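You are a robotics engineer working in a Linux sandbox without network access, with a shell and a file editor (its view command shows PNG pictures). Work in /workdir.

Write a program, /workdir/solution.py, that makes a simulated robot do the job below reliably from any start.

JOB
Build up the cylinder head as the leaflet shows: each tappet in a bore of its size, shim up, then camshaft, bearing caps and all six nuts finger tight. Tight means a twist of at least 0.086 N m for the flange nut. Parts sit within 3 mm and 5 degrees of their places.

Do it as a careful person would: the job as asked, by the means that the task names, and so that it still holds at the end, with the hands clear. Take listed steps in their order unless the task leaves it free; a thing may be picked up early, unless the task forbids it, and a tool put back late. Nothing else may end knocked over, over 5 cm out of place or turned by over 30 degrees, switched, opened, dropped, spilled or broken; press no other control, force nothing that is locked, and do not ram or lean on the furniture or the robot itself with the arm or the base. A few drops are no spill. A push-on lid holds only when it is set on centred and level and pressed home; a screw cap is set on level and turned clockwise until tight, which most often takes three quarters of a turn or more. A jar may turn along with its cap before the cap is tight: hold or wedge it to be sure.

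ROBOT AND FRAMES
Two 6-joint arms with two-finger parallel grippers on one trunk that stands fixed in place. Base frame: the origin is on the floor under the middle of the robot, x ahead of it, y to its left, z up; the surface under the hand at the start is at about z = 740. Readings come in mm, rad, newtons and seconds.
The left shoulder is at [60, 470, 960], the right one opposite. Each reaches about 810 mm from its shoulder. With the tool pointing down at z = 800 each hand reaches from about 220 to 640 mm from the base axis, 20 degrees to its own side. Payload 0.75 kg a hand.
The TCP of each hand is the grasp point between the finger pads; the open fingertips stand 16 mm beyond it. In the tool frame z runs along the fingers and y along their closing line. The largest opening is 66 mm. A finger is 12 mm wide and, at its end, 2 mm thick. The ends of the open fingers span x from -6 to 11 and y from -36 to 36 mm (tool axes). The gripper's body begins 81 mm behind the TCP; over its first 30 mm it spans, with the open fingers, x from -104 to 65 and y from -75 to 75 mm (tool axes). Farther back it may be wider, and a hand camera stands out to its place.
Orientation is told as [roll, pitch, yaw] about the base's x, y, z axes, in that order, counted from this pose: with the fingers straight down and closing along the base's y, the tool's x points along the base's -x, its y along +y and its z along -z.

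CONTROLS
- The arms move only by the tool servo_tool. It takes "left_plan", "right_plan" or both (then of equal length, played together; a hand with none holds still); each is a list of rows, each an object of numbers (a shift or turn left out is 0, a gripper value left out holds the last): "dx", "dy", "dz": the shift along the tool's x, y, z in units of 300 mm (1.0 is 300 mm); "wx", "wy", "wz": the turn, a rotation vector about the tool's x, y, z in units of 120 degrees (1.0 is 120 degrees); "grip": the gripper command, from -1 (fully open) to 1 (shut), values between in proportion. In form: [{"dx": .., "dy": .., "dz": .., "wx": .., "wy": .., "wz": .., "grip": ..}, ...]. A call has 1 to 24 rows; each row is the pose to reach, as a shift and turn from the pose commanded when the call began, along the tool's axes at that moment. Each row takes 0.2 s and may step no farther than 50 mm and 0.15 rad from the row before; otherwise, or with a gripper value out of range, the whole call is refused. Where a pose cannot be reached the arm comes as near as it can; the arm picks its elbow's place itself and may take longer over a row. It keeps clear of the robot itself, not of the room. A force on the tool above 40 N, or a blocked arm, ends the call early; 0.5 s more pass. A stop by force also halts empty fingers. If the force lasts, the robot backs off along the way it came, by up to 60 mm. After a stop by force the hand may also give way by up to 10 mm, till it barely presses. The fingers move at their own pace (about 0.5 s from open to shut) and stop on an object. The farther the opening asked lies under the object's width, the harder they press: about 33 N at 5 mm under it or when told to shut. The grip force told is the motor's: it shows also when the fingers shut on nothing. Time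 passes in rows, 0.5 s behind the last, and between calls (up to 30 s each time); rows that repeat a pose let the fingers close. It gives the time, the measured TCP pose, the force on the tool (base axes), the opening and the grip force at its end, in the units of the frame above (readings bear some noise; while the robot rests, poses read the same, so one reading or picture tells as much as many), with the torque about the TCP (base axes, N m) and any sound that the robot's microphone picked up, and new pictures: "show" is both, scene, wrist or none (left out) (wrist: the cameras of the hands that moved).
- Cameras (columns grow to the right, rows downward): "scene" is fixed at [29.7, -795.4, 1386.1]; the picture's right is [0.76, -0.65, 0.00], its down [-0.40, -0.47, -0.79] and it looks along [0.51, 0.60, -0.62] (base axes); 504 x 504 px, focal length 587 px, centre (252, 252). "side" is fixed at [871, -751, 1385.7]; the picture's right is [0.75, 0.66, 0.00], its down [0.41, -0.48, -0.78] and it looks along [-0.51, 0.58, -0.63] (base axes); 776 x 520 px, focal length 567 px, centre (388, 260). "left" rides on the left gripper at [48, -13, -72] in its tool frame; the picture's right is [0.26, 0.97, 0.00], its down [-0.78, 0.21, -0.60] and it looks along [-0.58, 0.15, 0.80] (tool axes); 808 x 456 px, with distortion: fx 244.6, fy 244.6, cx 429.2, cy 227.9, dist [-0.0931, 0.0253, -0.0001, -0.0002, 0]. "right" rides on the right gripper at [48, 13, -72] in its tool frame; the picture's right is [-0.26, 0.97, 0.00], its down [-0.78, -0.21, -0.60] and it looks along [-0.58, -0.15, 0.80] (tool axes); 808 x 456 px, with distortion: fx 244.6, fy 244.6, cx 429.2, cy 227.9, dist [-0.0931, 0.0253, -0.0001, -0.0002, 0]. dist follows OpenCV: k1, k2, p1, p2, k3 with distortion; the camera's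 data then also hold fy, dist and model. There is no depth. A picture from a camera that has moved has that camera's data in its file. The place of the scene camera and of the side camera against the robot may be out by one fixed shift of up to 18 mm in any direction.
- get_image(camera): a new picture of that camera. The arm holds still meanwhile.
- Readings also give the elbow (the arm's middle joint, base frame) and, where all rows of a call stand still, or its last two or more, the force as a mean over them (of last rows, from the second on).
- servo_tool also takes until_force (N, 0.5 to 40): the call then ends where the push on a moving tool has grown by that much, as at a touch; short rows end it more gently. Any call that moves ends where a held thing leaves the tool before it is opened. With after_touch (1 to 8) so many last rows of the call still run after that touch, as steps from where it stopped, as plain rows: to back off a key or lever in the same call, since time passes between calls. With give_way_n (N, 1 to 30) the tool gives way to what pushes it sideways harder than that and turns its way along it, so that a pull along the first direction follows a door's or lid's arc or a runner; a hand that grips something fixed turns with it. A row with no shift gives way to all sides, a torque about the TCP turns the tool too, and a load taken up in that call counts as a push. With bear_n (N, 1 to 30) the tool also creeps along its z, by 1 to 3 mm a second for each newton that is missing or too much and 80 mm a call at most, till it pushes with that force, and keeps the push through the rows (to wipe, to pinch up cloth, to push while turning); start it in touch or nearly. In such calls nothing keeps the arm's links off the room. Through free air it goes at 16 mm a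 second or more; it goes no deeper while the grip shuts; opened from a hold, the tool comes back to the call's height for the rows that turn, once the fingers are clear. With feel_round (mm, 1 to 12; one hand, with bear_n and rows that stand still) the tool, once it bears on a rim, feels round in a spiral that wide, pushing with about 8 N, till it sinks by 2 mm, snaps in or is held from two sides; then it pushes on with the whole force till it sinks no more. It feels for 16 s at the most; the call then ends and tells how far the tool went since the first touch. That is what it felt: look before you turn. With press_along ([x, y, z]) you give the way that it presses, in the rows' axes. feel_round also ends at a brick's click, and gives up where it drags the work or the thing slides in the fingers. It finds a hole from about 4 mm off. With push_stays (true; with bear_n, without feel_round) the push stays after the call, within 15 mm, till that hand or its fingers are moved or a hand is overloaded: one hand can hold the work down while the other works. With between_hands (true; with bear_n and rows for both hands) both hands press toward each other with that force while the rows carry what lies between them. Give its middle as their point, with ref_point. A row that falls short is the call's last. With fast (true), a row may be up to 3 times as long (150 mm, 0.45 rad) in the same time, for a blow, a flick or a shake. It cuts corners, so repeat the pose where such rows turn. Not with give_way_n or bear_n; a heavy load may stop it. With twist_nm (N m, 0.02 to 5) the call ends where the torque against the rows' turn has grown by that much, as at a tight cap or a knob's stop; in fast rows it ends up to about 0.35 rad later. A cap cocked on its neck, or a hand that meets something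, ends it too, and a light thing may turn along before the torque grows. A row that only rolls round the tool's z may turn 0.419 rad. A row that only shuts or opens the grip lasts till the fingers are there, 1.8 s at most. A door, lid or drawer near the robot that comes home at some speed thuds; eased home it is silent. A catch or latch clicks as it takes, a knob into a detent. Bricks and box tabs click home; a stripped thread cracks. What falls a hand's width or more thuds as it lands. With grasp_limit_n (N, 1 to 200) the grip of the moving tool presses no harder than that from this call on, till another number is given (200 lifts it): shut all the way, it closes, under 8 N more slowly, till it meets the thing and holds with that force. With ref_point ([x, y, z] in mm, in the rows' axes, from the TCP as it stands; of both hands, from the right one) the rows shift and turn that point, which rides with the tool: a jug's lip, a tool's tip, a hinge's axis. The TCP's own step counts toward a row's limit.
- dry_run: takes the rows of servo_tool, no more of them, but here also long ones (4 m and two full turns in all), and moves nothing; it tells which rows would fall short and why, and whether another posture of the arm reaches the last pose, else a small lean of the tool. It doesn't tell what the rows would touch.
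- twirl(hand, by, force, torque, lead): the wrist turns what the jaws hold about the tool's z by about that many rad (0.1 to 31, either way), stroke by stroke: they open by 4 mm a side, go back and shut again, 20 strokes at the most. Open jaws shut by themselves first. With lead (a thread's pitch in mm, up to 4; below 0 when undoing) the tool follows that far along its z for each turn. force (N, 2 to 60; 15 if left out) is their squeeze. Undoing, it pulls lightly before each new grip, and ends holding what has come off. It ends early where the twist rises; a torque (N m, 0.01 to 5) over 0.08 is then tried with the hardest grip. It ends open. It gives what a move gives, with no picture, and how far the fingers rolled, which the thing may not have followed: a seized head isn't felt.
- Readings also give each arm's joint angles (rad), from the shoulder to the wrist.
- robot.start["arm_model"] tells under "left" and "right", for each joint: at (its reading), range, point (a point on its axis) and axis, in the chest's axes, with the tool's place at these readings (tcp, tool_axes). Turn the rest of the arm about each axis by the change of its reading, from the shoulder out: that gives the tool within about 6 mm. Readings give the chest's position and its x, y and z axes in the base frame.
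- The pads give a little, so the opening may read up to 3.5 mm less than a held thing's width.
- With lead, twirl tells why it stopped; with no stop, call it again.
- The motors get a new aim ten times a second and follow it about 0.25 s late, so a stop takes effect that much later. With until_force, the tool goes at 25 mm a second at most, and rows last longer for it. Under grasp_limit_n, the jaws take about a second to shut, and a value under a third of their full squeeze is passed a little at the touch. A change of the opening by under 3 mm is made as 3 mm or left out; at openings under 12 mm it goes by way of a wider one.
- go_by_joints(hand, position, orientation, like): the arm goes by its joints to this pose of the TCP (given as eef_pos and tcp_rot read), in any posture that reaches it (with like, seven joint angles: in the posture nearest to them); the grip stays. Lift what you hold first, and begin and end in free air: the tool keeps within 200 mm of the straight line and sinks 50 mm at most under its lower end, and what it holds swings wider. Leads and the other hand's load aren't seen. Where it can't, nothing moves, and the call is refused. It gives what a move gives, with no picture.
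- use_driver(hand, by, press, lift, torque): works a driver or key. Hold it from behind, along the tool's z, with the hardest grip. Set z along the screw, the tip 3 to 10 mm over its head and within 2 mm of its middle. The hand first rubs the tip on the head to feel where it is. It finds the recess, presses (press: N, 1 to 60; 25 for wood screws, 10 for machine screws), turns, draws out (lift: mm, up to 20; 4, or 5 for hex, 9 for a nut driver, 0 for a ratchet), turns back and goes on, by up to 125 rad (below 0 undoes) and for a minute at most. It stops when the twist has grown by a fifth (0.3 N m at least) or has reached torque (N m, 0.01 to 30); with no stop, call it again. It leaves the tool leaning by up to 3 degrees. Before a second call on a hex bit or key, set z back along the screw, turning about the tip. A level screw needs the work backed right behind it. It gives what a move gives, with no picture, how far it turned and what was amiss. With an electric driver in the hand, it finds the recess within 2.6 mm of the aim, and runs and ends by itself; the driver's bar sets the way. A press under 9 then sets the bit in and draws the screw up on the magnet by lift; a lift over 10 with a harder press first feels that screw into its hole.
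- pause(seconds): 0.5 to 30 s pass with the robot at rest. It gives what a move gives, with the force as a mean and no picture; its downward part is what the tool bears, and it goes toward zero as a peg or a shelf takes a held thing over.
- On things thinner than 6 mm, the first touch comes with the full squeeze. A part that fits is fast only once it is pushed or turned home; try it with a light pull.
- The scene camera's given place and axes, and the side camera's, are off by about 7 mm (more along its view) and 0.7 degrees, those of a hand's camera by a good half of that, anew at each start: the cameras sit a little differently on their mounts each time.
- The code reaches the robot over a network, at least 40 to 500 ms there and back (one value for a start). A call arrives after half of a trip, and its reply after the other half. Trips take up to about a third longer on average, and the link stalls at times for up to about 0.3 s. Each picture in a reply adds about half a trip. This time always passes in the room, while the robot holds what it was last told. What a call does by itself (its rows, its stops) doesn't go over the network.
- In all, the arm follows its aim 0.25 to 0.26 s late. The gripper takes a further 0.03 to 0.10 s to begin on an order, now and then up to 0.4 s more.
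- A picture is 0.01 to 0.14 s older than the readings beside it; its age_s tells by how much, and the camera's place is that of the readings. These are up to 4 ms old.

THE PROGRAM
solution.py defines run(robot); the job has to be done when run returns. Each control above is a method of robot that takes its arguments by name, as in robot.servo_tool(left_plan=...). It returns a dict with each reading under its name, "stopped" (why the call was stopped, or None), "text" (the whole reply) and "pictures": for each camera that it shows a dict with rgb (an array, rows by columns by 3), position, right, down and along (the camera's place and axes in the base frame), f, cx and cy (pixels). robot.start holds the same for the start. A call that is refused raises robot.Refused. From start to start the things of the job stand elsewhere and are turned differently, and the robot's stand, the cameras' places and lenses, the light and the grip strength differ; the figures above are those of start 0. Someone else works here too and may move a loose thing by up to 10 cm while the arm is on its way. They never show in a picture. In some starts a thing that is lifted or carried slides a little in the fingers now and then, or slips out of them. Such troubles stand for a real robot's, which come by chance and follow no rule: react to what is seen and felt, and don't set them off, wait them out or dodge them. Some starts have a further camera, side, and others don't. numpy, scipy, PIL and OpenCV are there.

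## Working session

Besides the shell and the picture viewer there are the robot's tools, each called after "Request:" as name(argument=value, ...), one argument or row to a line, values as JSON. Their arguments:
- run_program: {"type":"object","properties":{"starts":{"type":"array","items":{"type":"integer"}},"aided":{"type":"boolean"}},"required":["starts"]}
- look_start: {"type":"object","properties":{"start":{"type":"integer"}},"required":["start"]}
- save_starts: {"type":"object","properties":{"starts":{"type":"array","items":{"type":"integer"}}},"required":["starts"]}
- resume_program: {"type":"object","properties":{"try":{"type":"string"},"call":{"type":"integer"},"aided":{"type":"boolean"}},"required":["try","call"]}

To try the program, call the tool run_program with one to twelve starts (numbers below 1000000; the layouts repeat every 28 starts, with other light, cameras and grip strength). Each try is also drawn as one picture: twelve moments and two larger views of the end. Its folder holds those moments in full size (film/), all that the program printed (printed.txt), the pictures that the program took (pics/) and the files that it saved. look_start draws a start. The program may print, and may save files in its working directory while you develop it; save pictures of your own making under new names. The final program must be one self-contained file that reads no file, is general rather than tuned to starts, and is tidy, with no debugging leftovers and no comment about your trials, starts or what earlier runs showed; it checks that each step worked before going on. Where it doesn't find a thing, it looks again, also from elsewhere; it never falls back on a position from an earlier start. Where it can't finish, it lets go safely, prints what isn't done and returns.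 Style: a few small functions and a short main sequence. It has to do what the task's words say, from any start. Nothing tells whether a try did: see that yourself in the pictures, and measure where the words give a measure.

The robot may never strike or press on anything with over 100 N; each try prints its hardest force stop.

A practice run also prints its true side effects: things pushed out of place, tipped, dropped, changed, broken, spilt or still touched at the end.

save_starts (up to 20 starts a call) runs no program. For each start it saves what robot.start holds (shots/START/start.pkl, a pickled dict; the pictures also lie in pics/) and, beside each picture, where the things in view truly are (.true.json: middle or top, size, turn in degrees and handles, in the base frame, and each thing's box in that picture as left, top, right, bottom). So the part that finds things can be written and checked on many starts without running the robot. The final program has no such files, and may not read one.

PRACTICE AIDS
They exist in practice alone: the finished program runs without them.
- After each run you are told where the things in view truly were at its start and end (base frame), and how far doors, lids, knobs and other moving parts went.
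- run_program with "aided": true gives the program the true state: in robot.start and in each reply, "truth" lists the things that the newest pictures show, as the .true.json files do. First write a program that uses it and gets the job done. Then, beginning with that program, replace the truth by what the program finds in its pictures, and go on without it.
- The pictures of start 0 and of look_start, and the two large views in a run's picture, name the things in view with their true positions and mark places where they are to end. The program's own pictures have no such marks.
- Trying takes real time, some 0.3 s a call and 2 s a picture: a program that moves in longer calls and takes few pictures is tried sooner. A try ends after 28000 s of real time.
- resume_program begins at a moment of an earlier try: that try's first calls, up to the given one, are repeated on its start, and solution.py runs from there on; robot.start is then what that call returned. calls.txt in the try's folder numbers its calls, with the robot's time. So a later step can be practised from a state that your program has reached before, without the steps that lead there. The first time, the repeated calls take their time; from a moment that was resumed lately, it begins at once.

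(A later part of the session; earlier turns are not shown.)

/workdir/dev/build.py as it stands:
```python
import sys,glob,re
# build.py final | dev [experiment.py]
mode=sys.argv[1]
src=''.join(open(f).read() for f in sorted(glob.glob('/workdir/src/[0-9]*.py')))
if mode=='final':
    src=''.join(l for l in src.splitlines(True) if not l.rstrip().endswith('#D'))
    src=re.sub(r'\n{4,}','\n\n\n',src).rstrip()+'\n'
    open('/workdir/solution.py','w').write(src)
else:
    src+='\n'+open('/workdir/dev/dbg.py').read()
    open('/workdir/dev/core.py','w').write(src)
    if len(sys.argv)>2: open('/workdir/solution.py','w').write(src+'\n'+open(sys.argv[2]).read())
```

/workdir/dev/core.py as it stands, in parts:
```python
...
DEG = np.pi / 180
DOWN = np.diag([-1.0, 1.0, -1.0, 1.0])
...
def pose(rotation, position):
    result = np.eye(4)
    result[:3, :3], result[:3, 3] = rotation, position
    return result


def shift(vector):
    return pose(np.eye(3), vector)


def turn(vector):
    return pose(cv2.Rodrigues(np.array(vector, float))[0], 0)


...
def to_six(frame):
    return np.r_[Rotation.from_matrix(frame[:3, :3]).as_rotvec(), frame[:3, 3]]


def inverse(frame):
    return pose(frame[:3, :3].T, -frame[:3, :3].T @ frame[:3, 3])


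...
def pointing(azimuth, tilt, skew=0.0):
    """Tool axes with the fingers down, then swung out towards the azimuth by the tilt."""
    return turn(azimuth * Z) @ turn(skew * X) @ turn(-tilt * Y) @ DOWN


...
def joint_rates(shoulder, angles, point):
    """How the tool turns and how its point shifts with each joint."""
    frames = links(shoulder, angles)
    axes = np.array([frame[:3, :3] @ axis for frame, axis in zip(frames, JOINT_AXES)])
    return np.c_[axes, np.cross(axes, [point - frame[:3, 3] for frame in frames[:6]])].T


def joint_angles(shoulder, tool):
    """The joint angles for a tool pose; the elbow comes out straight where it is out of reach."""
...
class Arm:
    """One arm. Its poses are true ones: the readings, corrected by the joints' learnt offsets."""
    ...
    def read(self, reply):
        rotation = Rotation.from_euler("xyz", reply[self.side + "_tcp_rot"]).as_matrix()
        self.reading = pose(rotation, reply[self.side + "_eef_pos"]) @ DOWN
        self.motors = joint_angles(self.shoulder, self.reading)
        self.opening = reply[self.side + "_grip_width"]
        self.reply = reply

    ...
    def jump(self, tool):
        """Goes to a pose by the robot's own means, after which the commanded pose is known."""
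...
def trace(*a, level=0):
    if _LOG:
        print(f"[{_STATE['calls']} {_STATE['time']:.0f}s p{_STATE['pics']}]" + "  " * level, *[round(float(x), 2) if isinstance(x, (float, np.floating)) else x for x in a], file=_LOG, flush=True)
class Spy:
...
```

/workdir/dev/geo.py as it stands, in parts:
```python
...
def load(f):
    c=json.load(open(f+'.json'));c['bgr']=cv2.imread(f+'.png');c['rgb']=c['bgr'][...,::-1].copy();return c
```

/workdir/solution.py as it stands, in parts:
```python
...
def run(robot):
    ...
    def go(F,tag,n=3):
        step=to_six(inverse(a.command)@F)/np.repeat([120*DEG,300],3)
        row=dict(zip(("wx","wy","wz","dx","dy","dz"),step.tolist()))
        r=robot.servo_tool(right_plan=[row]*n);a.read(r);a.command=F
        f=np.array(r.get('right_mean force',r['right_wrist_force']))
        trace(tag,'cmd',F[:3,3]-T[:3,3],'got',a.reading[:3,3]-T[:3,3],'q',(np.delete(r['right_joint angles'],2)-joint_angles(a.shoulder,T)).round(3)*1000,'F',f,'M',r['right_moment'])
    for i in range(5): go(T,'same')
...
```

```bash
cd /workdir && cat > tmp/t.py <<'E'
import sys; sys.path.insert(0,'dev')
from core import *
import pickle
data=[]
for s in (2,4,17,13,7,19):
    H,log=pickle.load(open(f'runs/008_start{s}/log.pkl','rb'))
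    for l in log:
        if l['tag'] not in('view',): continue
        r=l['r'];side=l['side'];sh=np.array([60,470 if side=='left' else -470,960.])
        T=pose(Rotation.from_euler('xyz',r[side+'_tcp_rot']).as_matrix(),r[side+'_eef_pos'])@DOWN
        q=joint_angles(sh,T);J=joint_rates(sh,q,T[:3,3])
        f=r.get(side+'_mean force',r[side+'_wrist_force'])
        data.append((sh,l['cmd'],q,J.T@np.r_[r[side+'_moment'],np.array(f)/1000],s,side))
del log
def rnd(x,k): return np.round(np.array(x)/k)*k
def hyp(name,k):
    def f(T):
        R=(T@DOWN)[:3,:3];p=T[:3,3]
        if name=='none': return T
        if name=='rpy': return pose(Rotation.from_euler('xyz',rnd(Rotation.from_matrix(R).as_euler('xyz'),k)).as_matrix(),p)@DOWN
        if name=='rotvec': return pose(Rotation.from_rotvec(rnd(Rotation.from_matrix(R).as_rotvec(),k)).as_matrix(),p)@DOWN
        if name=='quat': return pose(Rotation.from_quat(rnd(Rotation.from_matrix(T[:3,:3]).as_quat(),k)).as_matrix(),p)
        if name=='mat': return pose(Rotation.from_matrix(rnd(T[:3,:3],k)).as_matrix(),p)
    return f
tau=np.array([d[3] for d in data])
for name,k in [('none',0),('rpy',.01),('rpy',.005),('rpy',.02),('rpy',DEG),('rpy',DEG/2),('rotvec',.01),('quat',.01),('quat',.005),('mat',.01)]:
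    f=hyp(name,k);e=np.array([joint_angles(d[0],f(d[1]))-d[2] for d in data])
    out=[]
    for j in range(6):
        A=np.c_[tau[:,j],np.ones(len(e))];c=np.linalg.lstsq(A,e[:,j],rcond=None)[0];out.append((np.std(e[:,j]-A@c)*1000,1/c[0]))
    print(name,round(k,4),np.array(out).T.round(1).tolist())
E
python3 tmp/t.py
```

```text
none 0 [[3.0, 17.7, 7.7, 5.1, 6.6, 5.9], [-1024.5, -104.2, -261.8, -202.8, 1622.2, -26.0]]
rpy 0.01 [[3.2, 17.7, 8.6, 7.2, 8.3, 8.6], [-959.1, -104.0, -262.4, -217.3, 1612.9, -27.1]]
rpy 0.005 [[3.1, 17.8, 8.1, 5.5, 7.1, 6.4], [-961.1, -104.3, -261.7, -244.6, 1651.8, -25.6]]
rpy 0.02 [[4.1, 18.1, 11.4, 13.0, 12.1, 15.5], [-882.8, -104.4, -263.2, -385.3, 1844.5, -31.9]]
rpy 0.0175 [[3.8, 18.0, 11.3, 11.7, 11.8, 12.7], [-1116.4, -103.4, -268.5, -187.4, 2117.9, -59.9]]
rpy 0.0087 [[3.2, 17.9, 8.5, 7.3, 7.9, 8.1], [-1156.5, -104.4, -257.8, -163.3, 1369.4, -23.1]]
rotvec 0.01 [[3.2, 17.8, 9.0, 7.2, 8.4, 8.0], [-1019.7, -104.1, -262.1, -261.3, 1695.7, -26.6]]
quat 0.01 [[3.8, 18.2, 11.4, 11.6, 11.8, 12.6], [-1010.0, -104.4, -259.6, -189.1, 1461.3, -43.9]]
quat 0.005 [[3.2, 17.7, 8.5, 7.4, 8.0, 8.1], [-1081.6, -103.9, -265.1, -157.4, 1814.4, -20.8]]
mat 0.01 [[3.1, 17.8, 8.2, 6.1, 7.4, 6.7], [-1088.9, -104.2, -258.8, -180.1, 1429.0, -28.2]]
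```

```bash
cd /workdir && cat > dev/x2.py <<'E'
def run(robot):
    robot=Spy(robot);a=Arm(robot,'right')
    T=shift([560,-470,960])@pointing(0,.35);a.jump(T);T=a.command
    def go(F,tag,n=3):
        step=to_six(inverse(a.command)@F)/np.repeat([120*DEG,300],3)
        row=dict(zip(("wx","wy","wz","dx","dy","dz"),step.tolist()))
        r=robot.servo_tool(right_plan=[row]*n);a.read(r);a.command=F
        f=np.array(r.get('right_mean force',r['right_wrist_force']))
        trace(tag,'got',a.reading[:3,3]-T[:3,3],'e',(np.delete(r['right_joint angles'],2)-joint_angles(a.shoulder,F)).round(3)*1000,'F',f.round(1),'M',r['right_moment'])
    for i in range(1,25): go(T@turn(.001*i*Y),'pitch')
    B=a.command
    for i in range(1,25): go(B@turn(.002*i*Z),'roll')
    B=a.command
    for i in range(1,9): go(B@turn(.03*(i%2)*Z),'toggle')
E
python3 dev/build.py dev dev/x2.py
```

```text
(no output)
```

Request:
run_program(
  starts=[0],
  aided=true,
)

```text
start 0: the program ran to its end; ended at 68 s after 57 calls; force stops 0; side effects: none; picture: runs/011_start0/film.png
truly, at the start (base frame, mm): large tappet middle [434.0, 218.0, 757.0], turned -73.0 degrees; small tappet middle [455.0, 152.0, 757.0], turned -73.0 degrees; large tappet middle [396.0, 133.0, 757.0], turned -73.0 degrees; small tappet middle [493.0, 237.0, 757.0], turned -73.0 degrees; large tappet middle [375.0, 200.0, 757.0], turned -73.0 degrees; small tappet middle [514.0, 170.0, 757.0], turned -73.0 degrees; camshaft middle [334.0, -122.0, 780.0], turned -93.0 degrees; bearing cap middle [611.0, -399.0, 754.0], turned -104.0 degrees; bearing cap middle [597.0, -455.0, 754.0], turned -104.0 degrees; bearing cap middle [583.0, -511.0, 754.0], turned -104.0 degrees; flange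 nut middle [534.0, -379.0, 750.0], turned -104.0 degrees; flange nut middle [490.0, -368.0, 750.0], turned -104.0 degrees; flange nut middle [520.0, -436.0, 750.0], turned -104.0 degrees; flange nut middle [475.0, -424.0, 750.0], turned -104.0 degrees; flange nut middle [506.0, -492.0, 750.0], turned -104.0 degrees; flange nut middle [461.0, -481.0, 750.0], turned -104.0 degrees
truly, at the end (base frame, mm): large tappet middle [434.0, 218.0, 757.0], turned -73.0 degrees; small tappet middle [455.0, 152.0, 757.0], turned -73.0 degrees; large tappet middle [396.0, 133.0, 757.0], turned -73.0 degrees; small tappet middle [493.0, 237.0, 757.0], turned -73.0 degrees; large tappet middle [375.0, 200.0, 757.0], turned -73.0 degrees; small tappet middle [514.0, 170.0, 757.0], turned -73.0 degrees; camshaft middle [334.0, -122.0, 780.0], turned -93.0 degrees; bearing cap middle [611.0, -399.0, 754.0], turned -104.0 degrees; bearing cap middle [597.0, -455.0, 754.0], turned -104.0 degrees; bearing cap middle [583.0, -511.0, 754.0], turned -104.0 degrees; flange nut middle [534.0, -379.0, 750.0], turned -104.0 degrees; flange nut middle [490.0, -368.0, 750.0], turned -104.0 degrees; flange nut middle [520.0, -436.0, 750.0], turned -104.0 degrees; flange nut middle [475.0, -424.0, 750.0], turned -104.0 degrees; flange nut middle [506.0, -492.0, 750.0], turned -104.0 degrees; flange nut middle [461.0, -481.0, 750.0], turned -104.0 degrees
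```

```bash
cd /workdir && cut -d']' -f2- runs/011_start0/trace.txt | tr -s ' ' | cut -c1-150
```

```text
 pitch got [-1.8 1.4 -3.6] e [2. 4. 4. 2. 3. 2.] F [-1.6 0.2 1.4] M [0.02, 0.13, 0.0]
 pitch got [-1.8 1.4 -3.6] e [2. 3. 5. 2. 1. 2.] F [-1.8 0.3 1.7] M [0.02, 0.14, -0.04]
 pitch got [-1.8 1.4 -3.6] e [ 2. 2. 6. 2. -0. 2.] F [-1.5 0.3 1.5] M [0.0, 0.18, -0.04]
 pitch got [-1.8 1.4 -3.6] e [ 2. 2. 7. 2. -2. 2.] F [-1.8 0.3 1.7] M [-0.01, 0.14, -0.03]
 pitch got [-1.6 0.6 -4.8] e [ 2. 4. 8. -2. -3. 2.] F [-3. -0. 0.7] M [0.04, -0.11, 0.01]
 pitch got [-1.9 0.7 -5.1] e [ 2. 4. 9. -2. -3. 2.] F [-4.1 0.4 -0.4] M [0.03, -0.15, -0.03]
 pitch got [-1.9 0.7 -5.1] e [ 2. 3. 10. -2. -4. 2.] F [-4.4 -0.4 -0.3] M [0.06, -0.14, -0.02]
 pitch got [-1.9 0.7 -5.1] e [ 2. 3. 11. -2. -6. 2.] F [-5. -0.1 -0. ] M [0.04, -0.13, -0.03]
 pitch got [-1.9 0.7 -5.1] e [ 2. 2. 12. -2. -7. 2.] F [-4.8 0.3 0.1] M [0.08, -0.1, -0.02]
 pitch got [-1.9 0.7 -5.1] e [ 2. 2. 14. -2. -9. 2.] F [-4.7 -0.2 -0.3] M [0.02, -0.17, -0.02]
 pitch got [-3.4 0.7 -6.7] e [ 2. 7. 8. -2. 7. 2.] F [-6.6 -0.1 -1.4] M [-0.02, -0.17, -0.01]
 pitch got [-3.4 0.7 -6.7] e [ 2. 7. 9. -2. 5. 2.] F [-7.4 0.2 -1.6] M [-0.02, -0.15, -0.02]
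 pitch got [-3.4 0.7 -6.7] e [ 2. 6. 10. -2. 4. 2.] F [-7.1 0.1 -1.5] M [0.0, -0.12, -0.02]
 pitch got [-3.4 0.7 -6.7] e [ 2. 5. 11. -2. 2. 2.] F [-7.1 0.2 -1.2] M [-0.03, -0.13, -0.04]
 pitch got [-3.4 0.7 -6.7] e [ 2. 5. 12. -2. 1. 2.] F [-7. 0.4 -1.6] M [-0.04, -0.13, -0.02]
 pitch got [-3.4 0.7 -6.7] e [ 2. 4. 13. -2. -1. 2.] F [-7.1 0.5 -1.2] M [-0.05, -0.08, -0.02]
 pitch got [-3.3 0.7 -6.7] e [ 2. 4. 14. -2. -2. 2.] F [-7.7 0.2 -1. ] M [-0.02, -0.13, -0.04]
 pitch got [-3.3 0.7 -6.7] e [ 2. 3. 15. -2. -4. 2.] F [-7.1 0.2 -1. ] M [-0.04, -0.15, 0.02]
 pitch got [-3. 0.8 -7.5] e [ 2. 6. 14. -2. -3. 2.] F [-7. 0.1 -1.1] M [-0.04, -0.12, 0.0]
 pitch got [-3. 0.8 -7.5] e [ 2. 5. 14. -2. -5. 2.] F [-6.9 0.2 -1.2] M [-0.03, -0.15, 0.03]
 pitch got [-3. 0.8 -7.2] e [ 2. 5. 15. -2. -4. 2.] F [-7.1 0.2 -1.5] M [-0.04, -0.13, 0.01]
 pitch got [-3. 0.7 -6.7] e [ 2. 6. 12. -2. -1. 2.] F [-7.1 -0.2 -1.5] M [-0.04, -0.14, -0.01]
 pitch got [-3. 0.7 -6.7] e [ 2. 5. 13. -2. -2. 2.] F [-5.8 0.3 -1. ] M [-0.05, -0.15, -0.03]
 pitch got [-3. 0.7 -6.7] e [ 2. 5. 14. -2. -4. 2.] F [-5.1 0.3 -1. ] M [0.01, -0.13, 0.0]
 roll got [-2.9 0.7 -6.4] e [ 2. 5. 12. -2. -2. 0.] F [-6.9 0.1 -1.1] M [-0.07, -0.11, 0.01]
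 roll got [-2.9 0.7 -6.4] e [ 2. 5. 12. -2. -2. -2.] F [-7.2 0.3 -1.3] M [-0.02, -0.12, -0.04]
 roll got [-2.6 0.5 -5.9] e [ 2. 7. 7. -2. 3. 1.] F [-7. -0. -1.5] M [0.05, -0.13, 0.02]
 roll got [-2.6 0.5 -5.9] e [ 2. 7. 7. -2. 3. -1.] F [-7. -0. -1.4] M [0.0, -0.12, 0.02]
 roll got [-2.6 0.5 -5.9] e [ 2. 7. 7. -2. 3. -3.] F [-7.2 -0.1 -1.6] M [0.02, -0.14, 0.03]
 roll got [-2.6 0.5 -5.9] e [ 2. 7. 7. -2. 3. -5.] F [-5.1 0.2 -0.3] M [0.03, -0.06, 0.02]
 roll got [-2.5 0.2 -5.9] e [ 0. 7. 7. 3. 3. -7.] F [-2.8 0.2 1. ] M [-0.02, 0.16, 0.01]
 roll got [-2.5 0.2 -5.9] e [ 0. 7. 7. 3. 3. -9.] F [-2.2 -0.2 1. ] M [-0.03, 0.15, 0.01]
 roll got [-2.5 0.2 -5.9] e [ 0. 7. 7. 3. 3. -11.] F [-2.6 0.6 1.1] M [-0.05, 0.18, -0.01]
 roll got [-2.8 0.2 -6.1] e [ 0. 7. 7. 3. 5. -6.] F [-6. -0.2 -0.7] M [0.06, -0.14, 0.04]
 roll got [-2.8 0.2 -6.1] e [ 0. 7. 7. 3. 5. -8.] F [-6.4 -0.5 -0.9] M [0.06, -0.16, 0.01]
 roll got [-2.8 0.2 -6.1] e [ 0. 7. 7. 3. 5. -10.] F [-3. -0. 0.] M [0.02, -0.02, 0.01]
 roll got [-3.2 0.2 -6.4] e [ 0. 7. 7. 2. 6. -3.] F [-5.5 -0.4 -0.7] M [0.07, -0.16, 0.0]
 roll got [-3.2 0.2 -6.4] e [ 0. 7. 7. 2. 6. -5.] F [-6.6 -0.5 -1.2] M [0.03, -0.14, 0.0]
 roll got [-3.2 0.2 -6.4] e [ 0. 7. 7. 2. 6. -7.] F [-6.7 -0.3 -0.9] M [0.07, -0.15, 0.01]
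 roll got [-2.5 0.2 -6.1] e [ 0. 7. 7. 2. 1. -2.] F [-3.6 -0.2 0.1] M [0.03, 0.15, -0.01]
 roll got [-2.5 0.2 -6.1] e [ 0. 7. 7. 2. 1. -4.] F [ 0.1 -0. 1. ] M [0.01, 0.16, 0.02]
 roll got [-2.5 0.2 -6.1] e [ 0. 7. 7. 2. 1. -6.] F [ 0.3 -0.1 1.6] M [0.0, 0.12, -0.01]
 roll got [-2.5 0.2 -6.1] e [ 0. 7. 7. 2. 1. -8.] F [0.4 0.1 1.4] M [0.04, 0.15, 0.02]
 roll got [-2.8 0.1 -6.3] e [ 0. 7. 7. 2. 3. -3.] F [-6.5 -0.1 -1.1] M [0.02, -0.12, 0.03]
 roll got [-2.8 0.1 -6.3] e [ 0. 7. 7. 2. 3. -5.] F [-6.6 -0.5 -0.9] M [0.05, -0.12, 0.01]
 roll got [-2.8 0.1 -6.3] e [ 0. 7. 7. 2. 3. -7.] F [-5.2 -0.3 -0.7] M [0.03, -0.08, 0.04]
 roll got [-2.8 0.1 -6.3] e [ 0. 7. 7. 2. 3. -9.] F [-5.2 -0.3 -0.7] M [0.02, -0.08, 0.0]
 roll got [-2.9 0.1 -6.3] e [ 0. 7. 7. 2. 3. -6.] F [-4.7 -0.3 -0.5] M [0.05, -0.14, -0.02]
 toggle got [-2.8 0.1 -6.3] e [ 0. 7. 7. 2. 3. -8.] F [-2.1 -0.5 1. ] M [-0.01, 0.13, 0.02]
 toggle got [-2.7 -0.1 -6.3] e [0. 7. 7. 0. 3. 1.] F [-5. -0. -0.7] M [0.05, -0.12, -0.04]
 toggle got [-2.7 -0.1 -6.3] e [ 0. 7. 7. 0. 3. -3.] F [-2.2 0.1 1. ] M [0.0, 0.18, -0.01]
 toggle got [-2.5 -0.6 -6.3] e [ 0. 7. 7. -2. 3. 6.] F [-5.5 -0.1 -0.7] M [0.03, -0.14, -0.01]
 toggle got [-2.3 -0.5 -6.2] e [ 0. 7. 7. 0. 1. -12.] F [-2.7 -0.1 0.9] M [-0.06, 0.15, 0.04]
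 toggle got [-1.8 0.1 -6.2] e [ 0. 7. 7. 2. -1. 4.] F [-1.8 -0.3 1. ] M [-0.02, 0.12, -0.01]
 toggle got [-2.4 -0.8 -6.3] e [ 0. 7. 7. -2. 1. -6.] F [-5.3 -0.3 -0.9] M [0.02, -0.12, 0.03]
 toggle got [-1.9 -0.1 -6.2] e [ 0. 7. 7. 2. -1. -3.] F [-2.6 0.2 0.6] M [-0.04, -0.15, -0.04]
```

```bash
cd /workdir; ls; wc -l src/* dev/*; cat src/1_geometry.py src/2_shapes.py
```

```text
dev
pics
runs
shots
solution.py
src
start0
tmp
     81 src/1_geometry.py
    147 src/2_shapes.py
    128 src/3_vision.py
    219 src/4_arm.py
     47 src/5_job.py
      0 dev/__pycache__
     48 dev/base.py
     12 dev/build.py
     30 dev/bundle.py
     16 dev/cal1.py
     34 dev/cal2.py
    663 dev/core.py
     40 dev/dbg.py
     56 dev/feas.py
     31 dev/fingerfit.py
     21 dev/geo.py
     66 dev/headfit.py
     19 dev/kin.py
     35 dev/layouts.py
     14 dev/mosaic.py
    111 dev/vis.py
     27 dev/x1.py
     14 dev/x2.py
     34 dev/xarm.py
     16 dev/zoom.py
   1909 total
"""Builds up the cylinder head: tappets, camshaft, bearing caps and nuts.

The hand cameras match the edges of simple models of the parts. The bolted head
serves as a gauge by which both arms learn the errors of their joints.
Lengths are in mm and angles in rad; a pose is a 4 x 4 matrix.
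"""
import itertools

import cv2
import numpy as np
from scipy.spatial.transform import Rotation

X, Y, Z = np.eye(3)
DEG = np.pi / 180
DOWN = np.diag([-1.0, 1.0, -1.0, 1.0])


class Trouble(Exception):
    """A step that did not work."""


# ---------------------------------------------------------------- geometry

def length(v):
    return np.linalg.norm(v, axis=-1)


def unit(v):
    return v / (length(v)[..., None] + 1e-12)


def pose(rotation, position):
    result = np.eye(4)
    result[:3, :3], result[:3, 3] = rotation, position
    return result


def shift(vector):
    return pose(np.eye(3), vector)


def turn(vector):
    return pose(cv2.Rodrigues(np.array(vector, float))[0], 0)


def from_six(six):
    return shift(six[3:]) @ turn(six[:3])


def to_six(frame):
    return np.r_[Rotation.from_matrix(frame[:3, :3]).as_rotvec(), frame[:3, 3]]


def inverse(frame):
    return pose(frame[:3, :3].T, -frame[:3, :3].T @ frame[:3, 3])


def carried(frame, points):
    return np.asarray(points, float) @ frame[:3, :3].T + frame[:3, 3]


def heading(frame):
    return np.arctan2(frame[1, 0], frame[0, 0])


def lean(frame):
    return np.arccos(np.clip(frame[2, 2], -1, 1))


def upright(position, yaw=0.0):
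    return shift(position) @ turn(yaw * Z)


def raised(frame, height):
    return shift(height * Z) @ frame


def pointing(azimuth, tilt, skew=0.0):
    """Tool axes with the fingers down, then swung out towards the azimuth by the tilt."""
    return turn(azimuth * Z) @ turn(skew * X) @ turn(-tilt * Y) @ DOWN


# ---------------------------------------------------------------- models

class Shape:
    """The edges that a thing shows in a picture, and the solids that it is made of.

    An edge sample holds: point, tangent, way into its face, the face's normal, and
    whether that face is brighter (1), darker (-1) or either (0) than what lies beyond.
    """

    def __init__(self, colour=(0.45, 0.45, 0.1)):
        self.colour = colour
        self.edges, self.outlines, self.blocks, self.rods, self.pits = [], [], [], [], []

    def line(self, start, end, inward, normal, sign, count):
        start, end = np.array(start, float), np.array(end, float)
        for part in (np.arange(count) + 0.5) / count:
            self.edges.append(np.r_[start + part * (end - start), unit(end - start), inward, normal, sign])

    def ring(self, centre, radius, sign, count, axis=Z):
        first = np.cross(Y, axis)
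        for angle in np.arange(count) * 2 * np.pi / count:
            out = first * np.cos(angle) + np.cross(axis, first) * np.sin(angle)
            self.edges.append(np.r_[centre + radius * out, np.cross(axis, out), -out, axis, sign])

    def box(self, corner, opposite):
        low, high = np.minimum(corner, opposite), np.maximum(corner, opposite)
        self.blocks.append((np.r_[np.eye(3), -np.eye(3)], np.r_[high, -low]))

    def rod(self, start, end, radius, sign=0, counts=None):
        """A cylinder; counts tells how many samples its sides and its two ends get."""
        self.rods.append((np.array(start, float), np.array(end, float), radius))
        if counts:
            self.outlines.append((*self.rods[-1], sign, counts))

    def samples(self, eye):
        rows = [np.reshape(self.edges, (-1, 13))]
        for start, end, radius, sign, counts in self.outlines:
            axis = unit(end - start)
            along = (eye - start) @ axis
            across = eye - start - along * axis
            front = unit(across)
            side = np.cross(axis, front)
            limit = np.arccos(min(radius / (length(across) + 1e-6), 1))
            parts = (np.arange(counts[0])[:, None] + 0.5) / max(counts[0], 1)
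            for way in (-1, 1):
                out = front * np.cos(limit) + way * side * np.sin(limit)
                rows.append(np.c_[start + parts * (end - start) + radius * out,
                                  np.tile(np.r_[axis, -out, front, sign], (counts[0], 1))])
            for centre, count, inward in ((start, counts[1], axis), (end, counts[2], -axis)):
                parts = (2 * np.arange(count)[:, None] + 1) / max(count, 1) - 1
                facing = (eye - centre) @ inward < 0
                angles = np.pi + parts * (np.pi - limit) if facing else parts * limit
                out = front * np.cos(angles) + side * np.sin(angles)
                rows.append(np.c_[centre + radius * out, np.cross(axis, out), -out if facing else 0 * out + inward,
                                  np.tile(np.r_[unit(eye - centre), sign], (count, 1))])
        return np.vstack(rows)

    def hides(self, points, eye, margin=-0.3):
        """Which points the solids hide from the eye."""
        rays = eye - points + 1e-9
        hidden, sunk = np.zeros((2, len(points)), bool)
        for centre, radius in self.pits:
            rise = (centre[2] - points[:, 2]) / rays[:, 2]
            inside = (length((points - centre)[:, :2]) < radius + 0.1) & (rise > 1e-4)
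            hidden |= inside & (length((points + rise[:, None] * rays - centre)[:, :2]) > radius - 1)
            sunk |= inside
        for index, (normals, limits) in enumerate(self.blocks):
            speed = rays @ normals.T
            cross = (limits + margin - points @ normals.T) / speed
            enter, leave = np.where(speed < 0, cross, 0).max(1), np.where(speed > 0, cross, 1).min(1)
            hidden |= (leave > np.maximum(enter, 0)) & ~(sunk & (index == 0))
        for start, end, radius in self.rods:
            axis = unit(end - start)
            along, speed = (points - start) @ axis, rays @ axis
            ends = np.array([-margin - along, length(end - start) + margin - along]) / speed
            enter, leave = np.maximum(ends.min(0), 0), np.minimum(ends.max(0), 1)
            off, drift = points - start - along[:, None] * axis, rays - speed[:, None] * axis
            nearest = np.clip(-(off * drift).sum(1) / ((drift ** 2).sum(1) + 1e-9), enter, leave)
            hidden |= (leave > enter) & (length(off + nearest[:, None] * drift) < radius + margin)
        return hidden

    def distance(self, points):
        """How far each point lies from the solids."""
        gaps = [length(np.maximum(points @ normals.T - limits, 0)) for normals, limits in self.blocks]
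        for start, end, radius in self.rods:
            axis = unit(end - start)
            along = (points - start) @ axis
            across = length(points - start - along[..., None] * axis) - radius
            gaps.append(np.hypot(np.maximum(across, 0), np.maximum(np.maximum(-along, along - length(end - start)), 0)))
        return np.min(gaps, axis=0)


BENCH, TRAY_FLOOR, DECK = 740.0, 744.0, 811.0
SADDLES, STUD_SIDE, BORE_SIDE = (-92.0, 0.0, 92.0), 23.0, 26.1
SADDLE_TOP, STUD_TOP, BORE_DEPTH = 28.9, 61.3, 15.3
FINGERTIP = 16.8


def head_shape():
    """Origin in the middle of the deck, x towards the sprocket end."""
    shape = Shape()
    shape.box([-146.3, -59.6, BENCH - DECK], [146.3, 59.6, 0])
    for way in (-1, 1):
        shape.line([way * 146.3, -50, 0], [way * 146.3, 50, 0], -way * X, Z, 1, 20)
        shape.line([-146.3, way * 59.6, 4.3], [146.3, way * 59.6, 4.3], -way * Y, Z, 1, 40)
        shape.box([-146.3, way * 52.6, 0], [146.3, way * 59.6, 4.3])
        for along in (-119.1, -101.1, 101.1, 119.1):
            shape.ring(np.array([along, way * 74, -58.7]), 4.9, 1, 6)
    for saddle in SADDLES:
        for along, radius in ((saddle + BORE_SIDE, 16.9), (saddle - BORE_SIDE, 14.65)):
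            shape.ring(along * X, radius, -1, 32)
            shape.ring(along * X - BORE_DEPTH * Z, 8.4, -1, 16)
            shape.pits.append((along * X, radius))
        shape.box([saddle - 8, -31.7, 0], [saddle + 8, 31.7, SADDLE_TOP - 12.2])
        for way in (-1, 1):
            face, end, top = saddle + way * 7.75, way * 31.7, SADDLE_TOP
            shape.box([saddle - 8, way * 9.8, 0], [saddle + 8, end, top])
            shape.rod([saddle, way * STUD_SIDE, top], [saddle, way * STUD_SIDE, STUD_TOP], 3.65, -1, (8, 4, 6))
            shape.line([face, -31.7, 0], [face, 31.7, 0], Z, way * X, -1, 12)
            shape.line([saddle - 7, end, 0], [saddle + 7, end, 0], Z, way * Y, -1, 4)
            shape.line([saddle - 7, end, top], [saddle + 7, end, top], -Z, way * Y, -1, 4)
            shape.line([saddle - 7, way * 12.2, top], [saddle + 7, way * 12.2, top], way * Y, Z, 1, 4)
            for side in (-1, 1):
                shape.line([face, side * 12.2, top], [face, side * 31.7, top], -Z, way * X, -1, 5)
                shape.line([face, side * 31.7, 0], [face, side * 31.7, top], -side * Y, way * X, 0, 5)
    return shape


def finger_shape(opening):
    """Both fingers in the tool frame; each is a wedge that widens away from its tip."""
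    shape = Shape(None)
    for way in (-1, 1):
        inner = opening / 2 + 0.15
        tip = np.array([0, way * inner, FINGERTIP])
        far, near = np.array([-0.36, way * 0.099, -1]), np.array([0.21, way * 0.412, -1])
        shape.line(tip + 7.1 * X, tip - 0.8 * X, -Z, -Z, -1, 8)
        shape.line(tip - 1.53 * X + far, tip - 1.53 * X + 50 * far, X, X - Z, -1, 24)
        corner = tip + [7.8, way * 2.88, 0]
        shape.line(corner + near, corner + 33 * near, -X, -X - Z, -1, 24)
        normals = unit(np.array([Z, [1, 0, 0.21], [-1, 0, 0.36], [0, -way, -0.099], [0, way, 0.412]]))
        shape.blocks.append((normals, (normals * [tip, corner, tip - 1.53 * X, tip, corner]).sum(1)))
    return shape


HEAD = head_shape()
wc: dev/__pycache__: Is a directory
```

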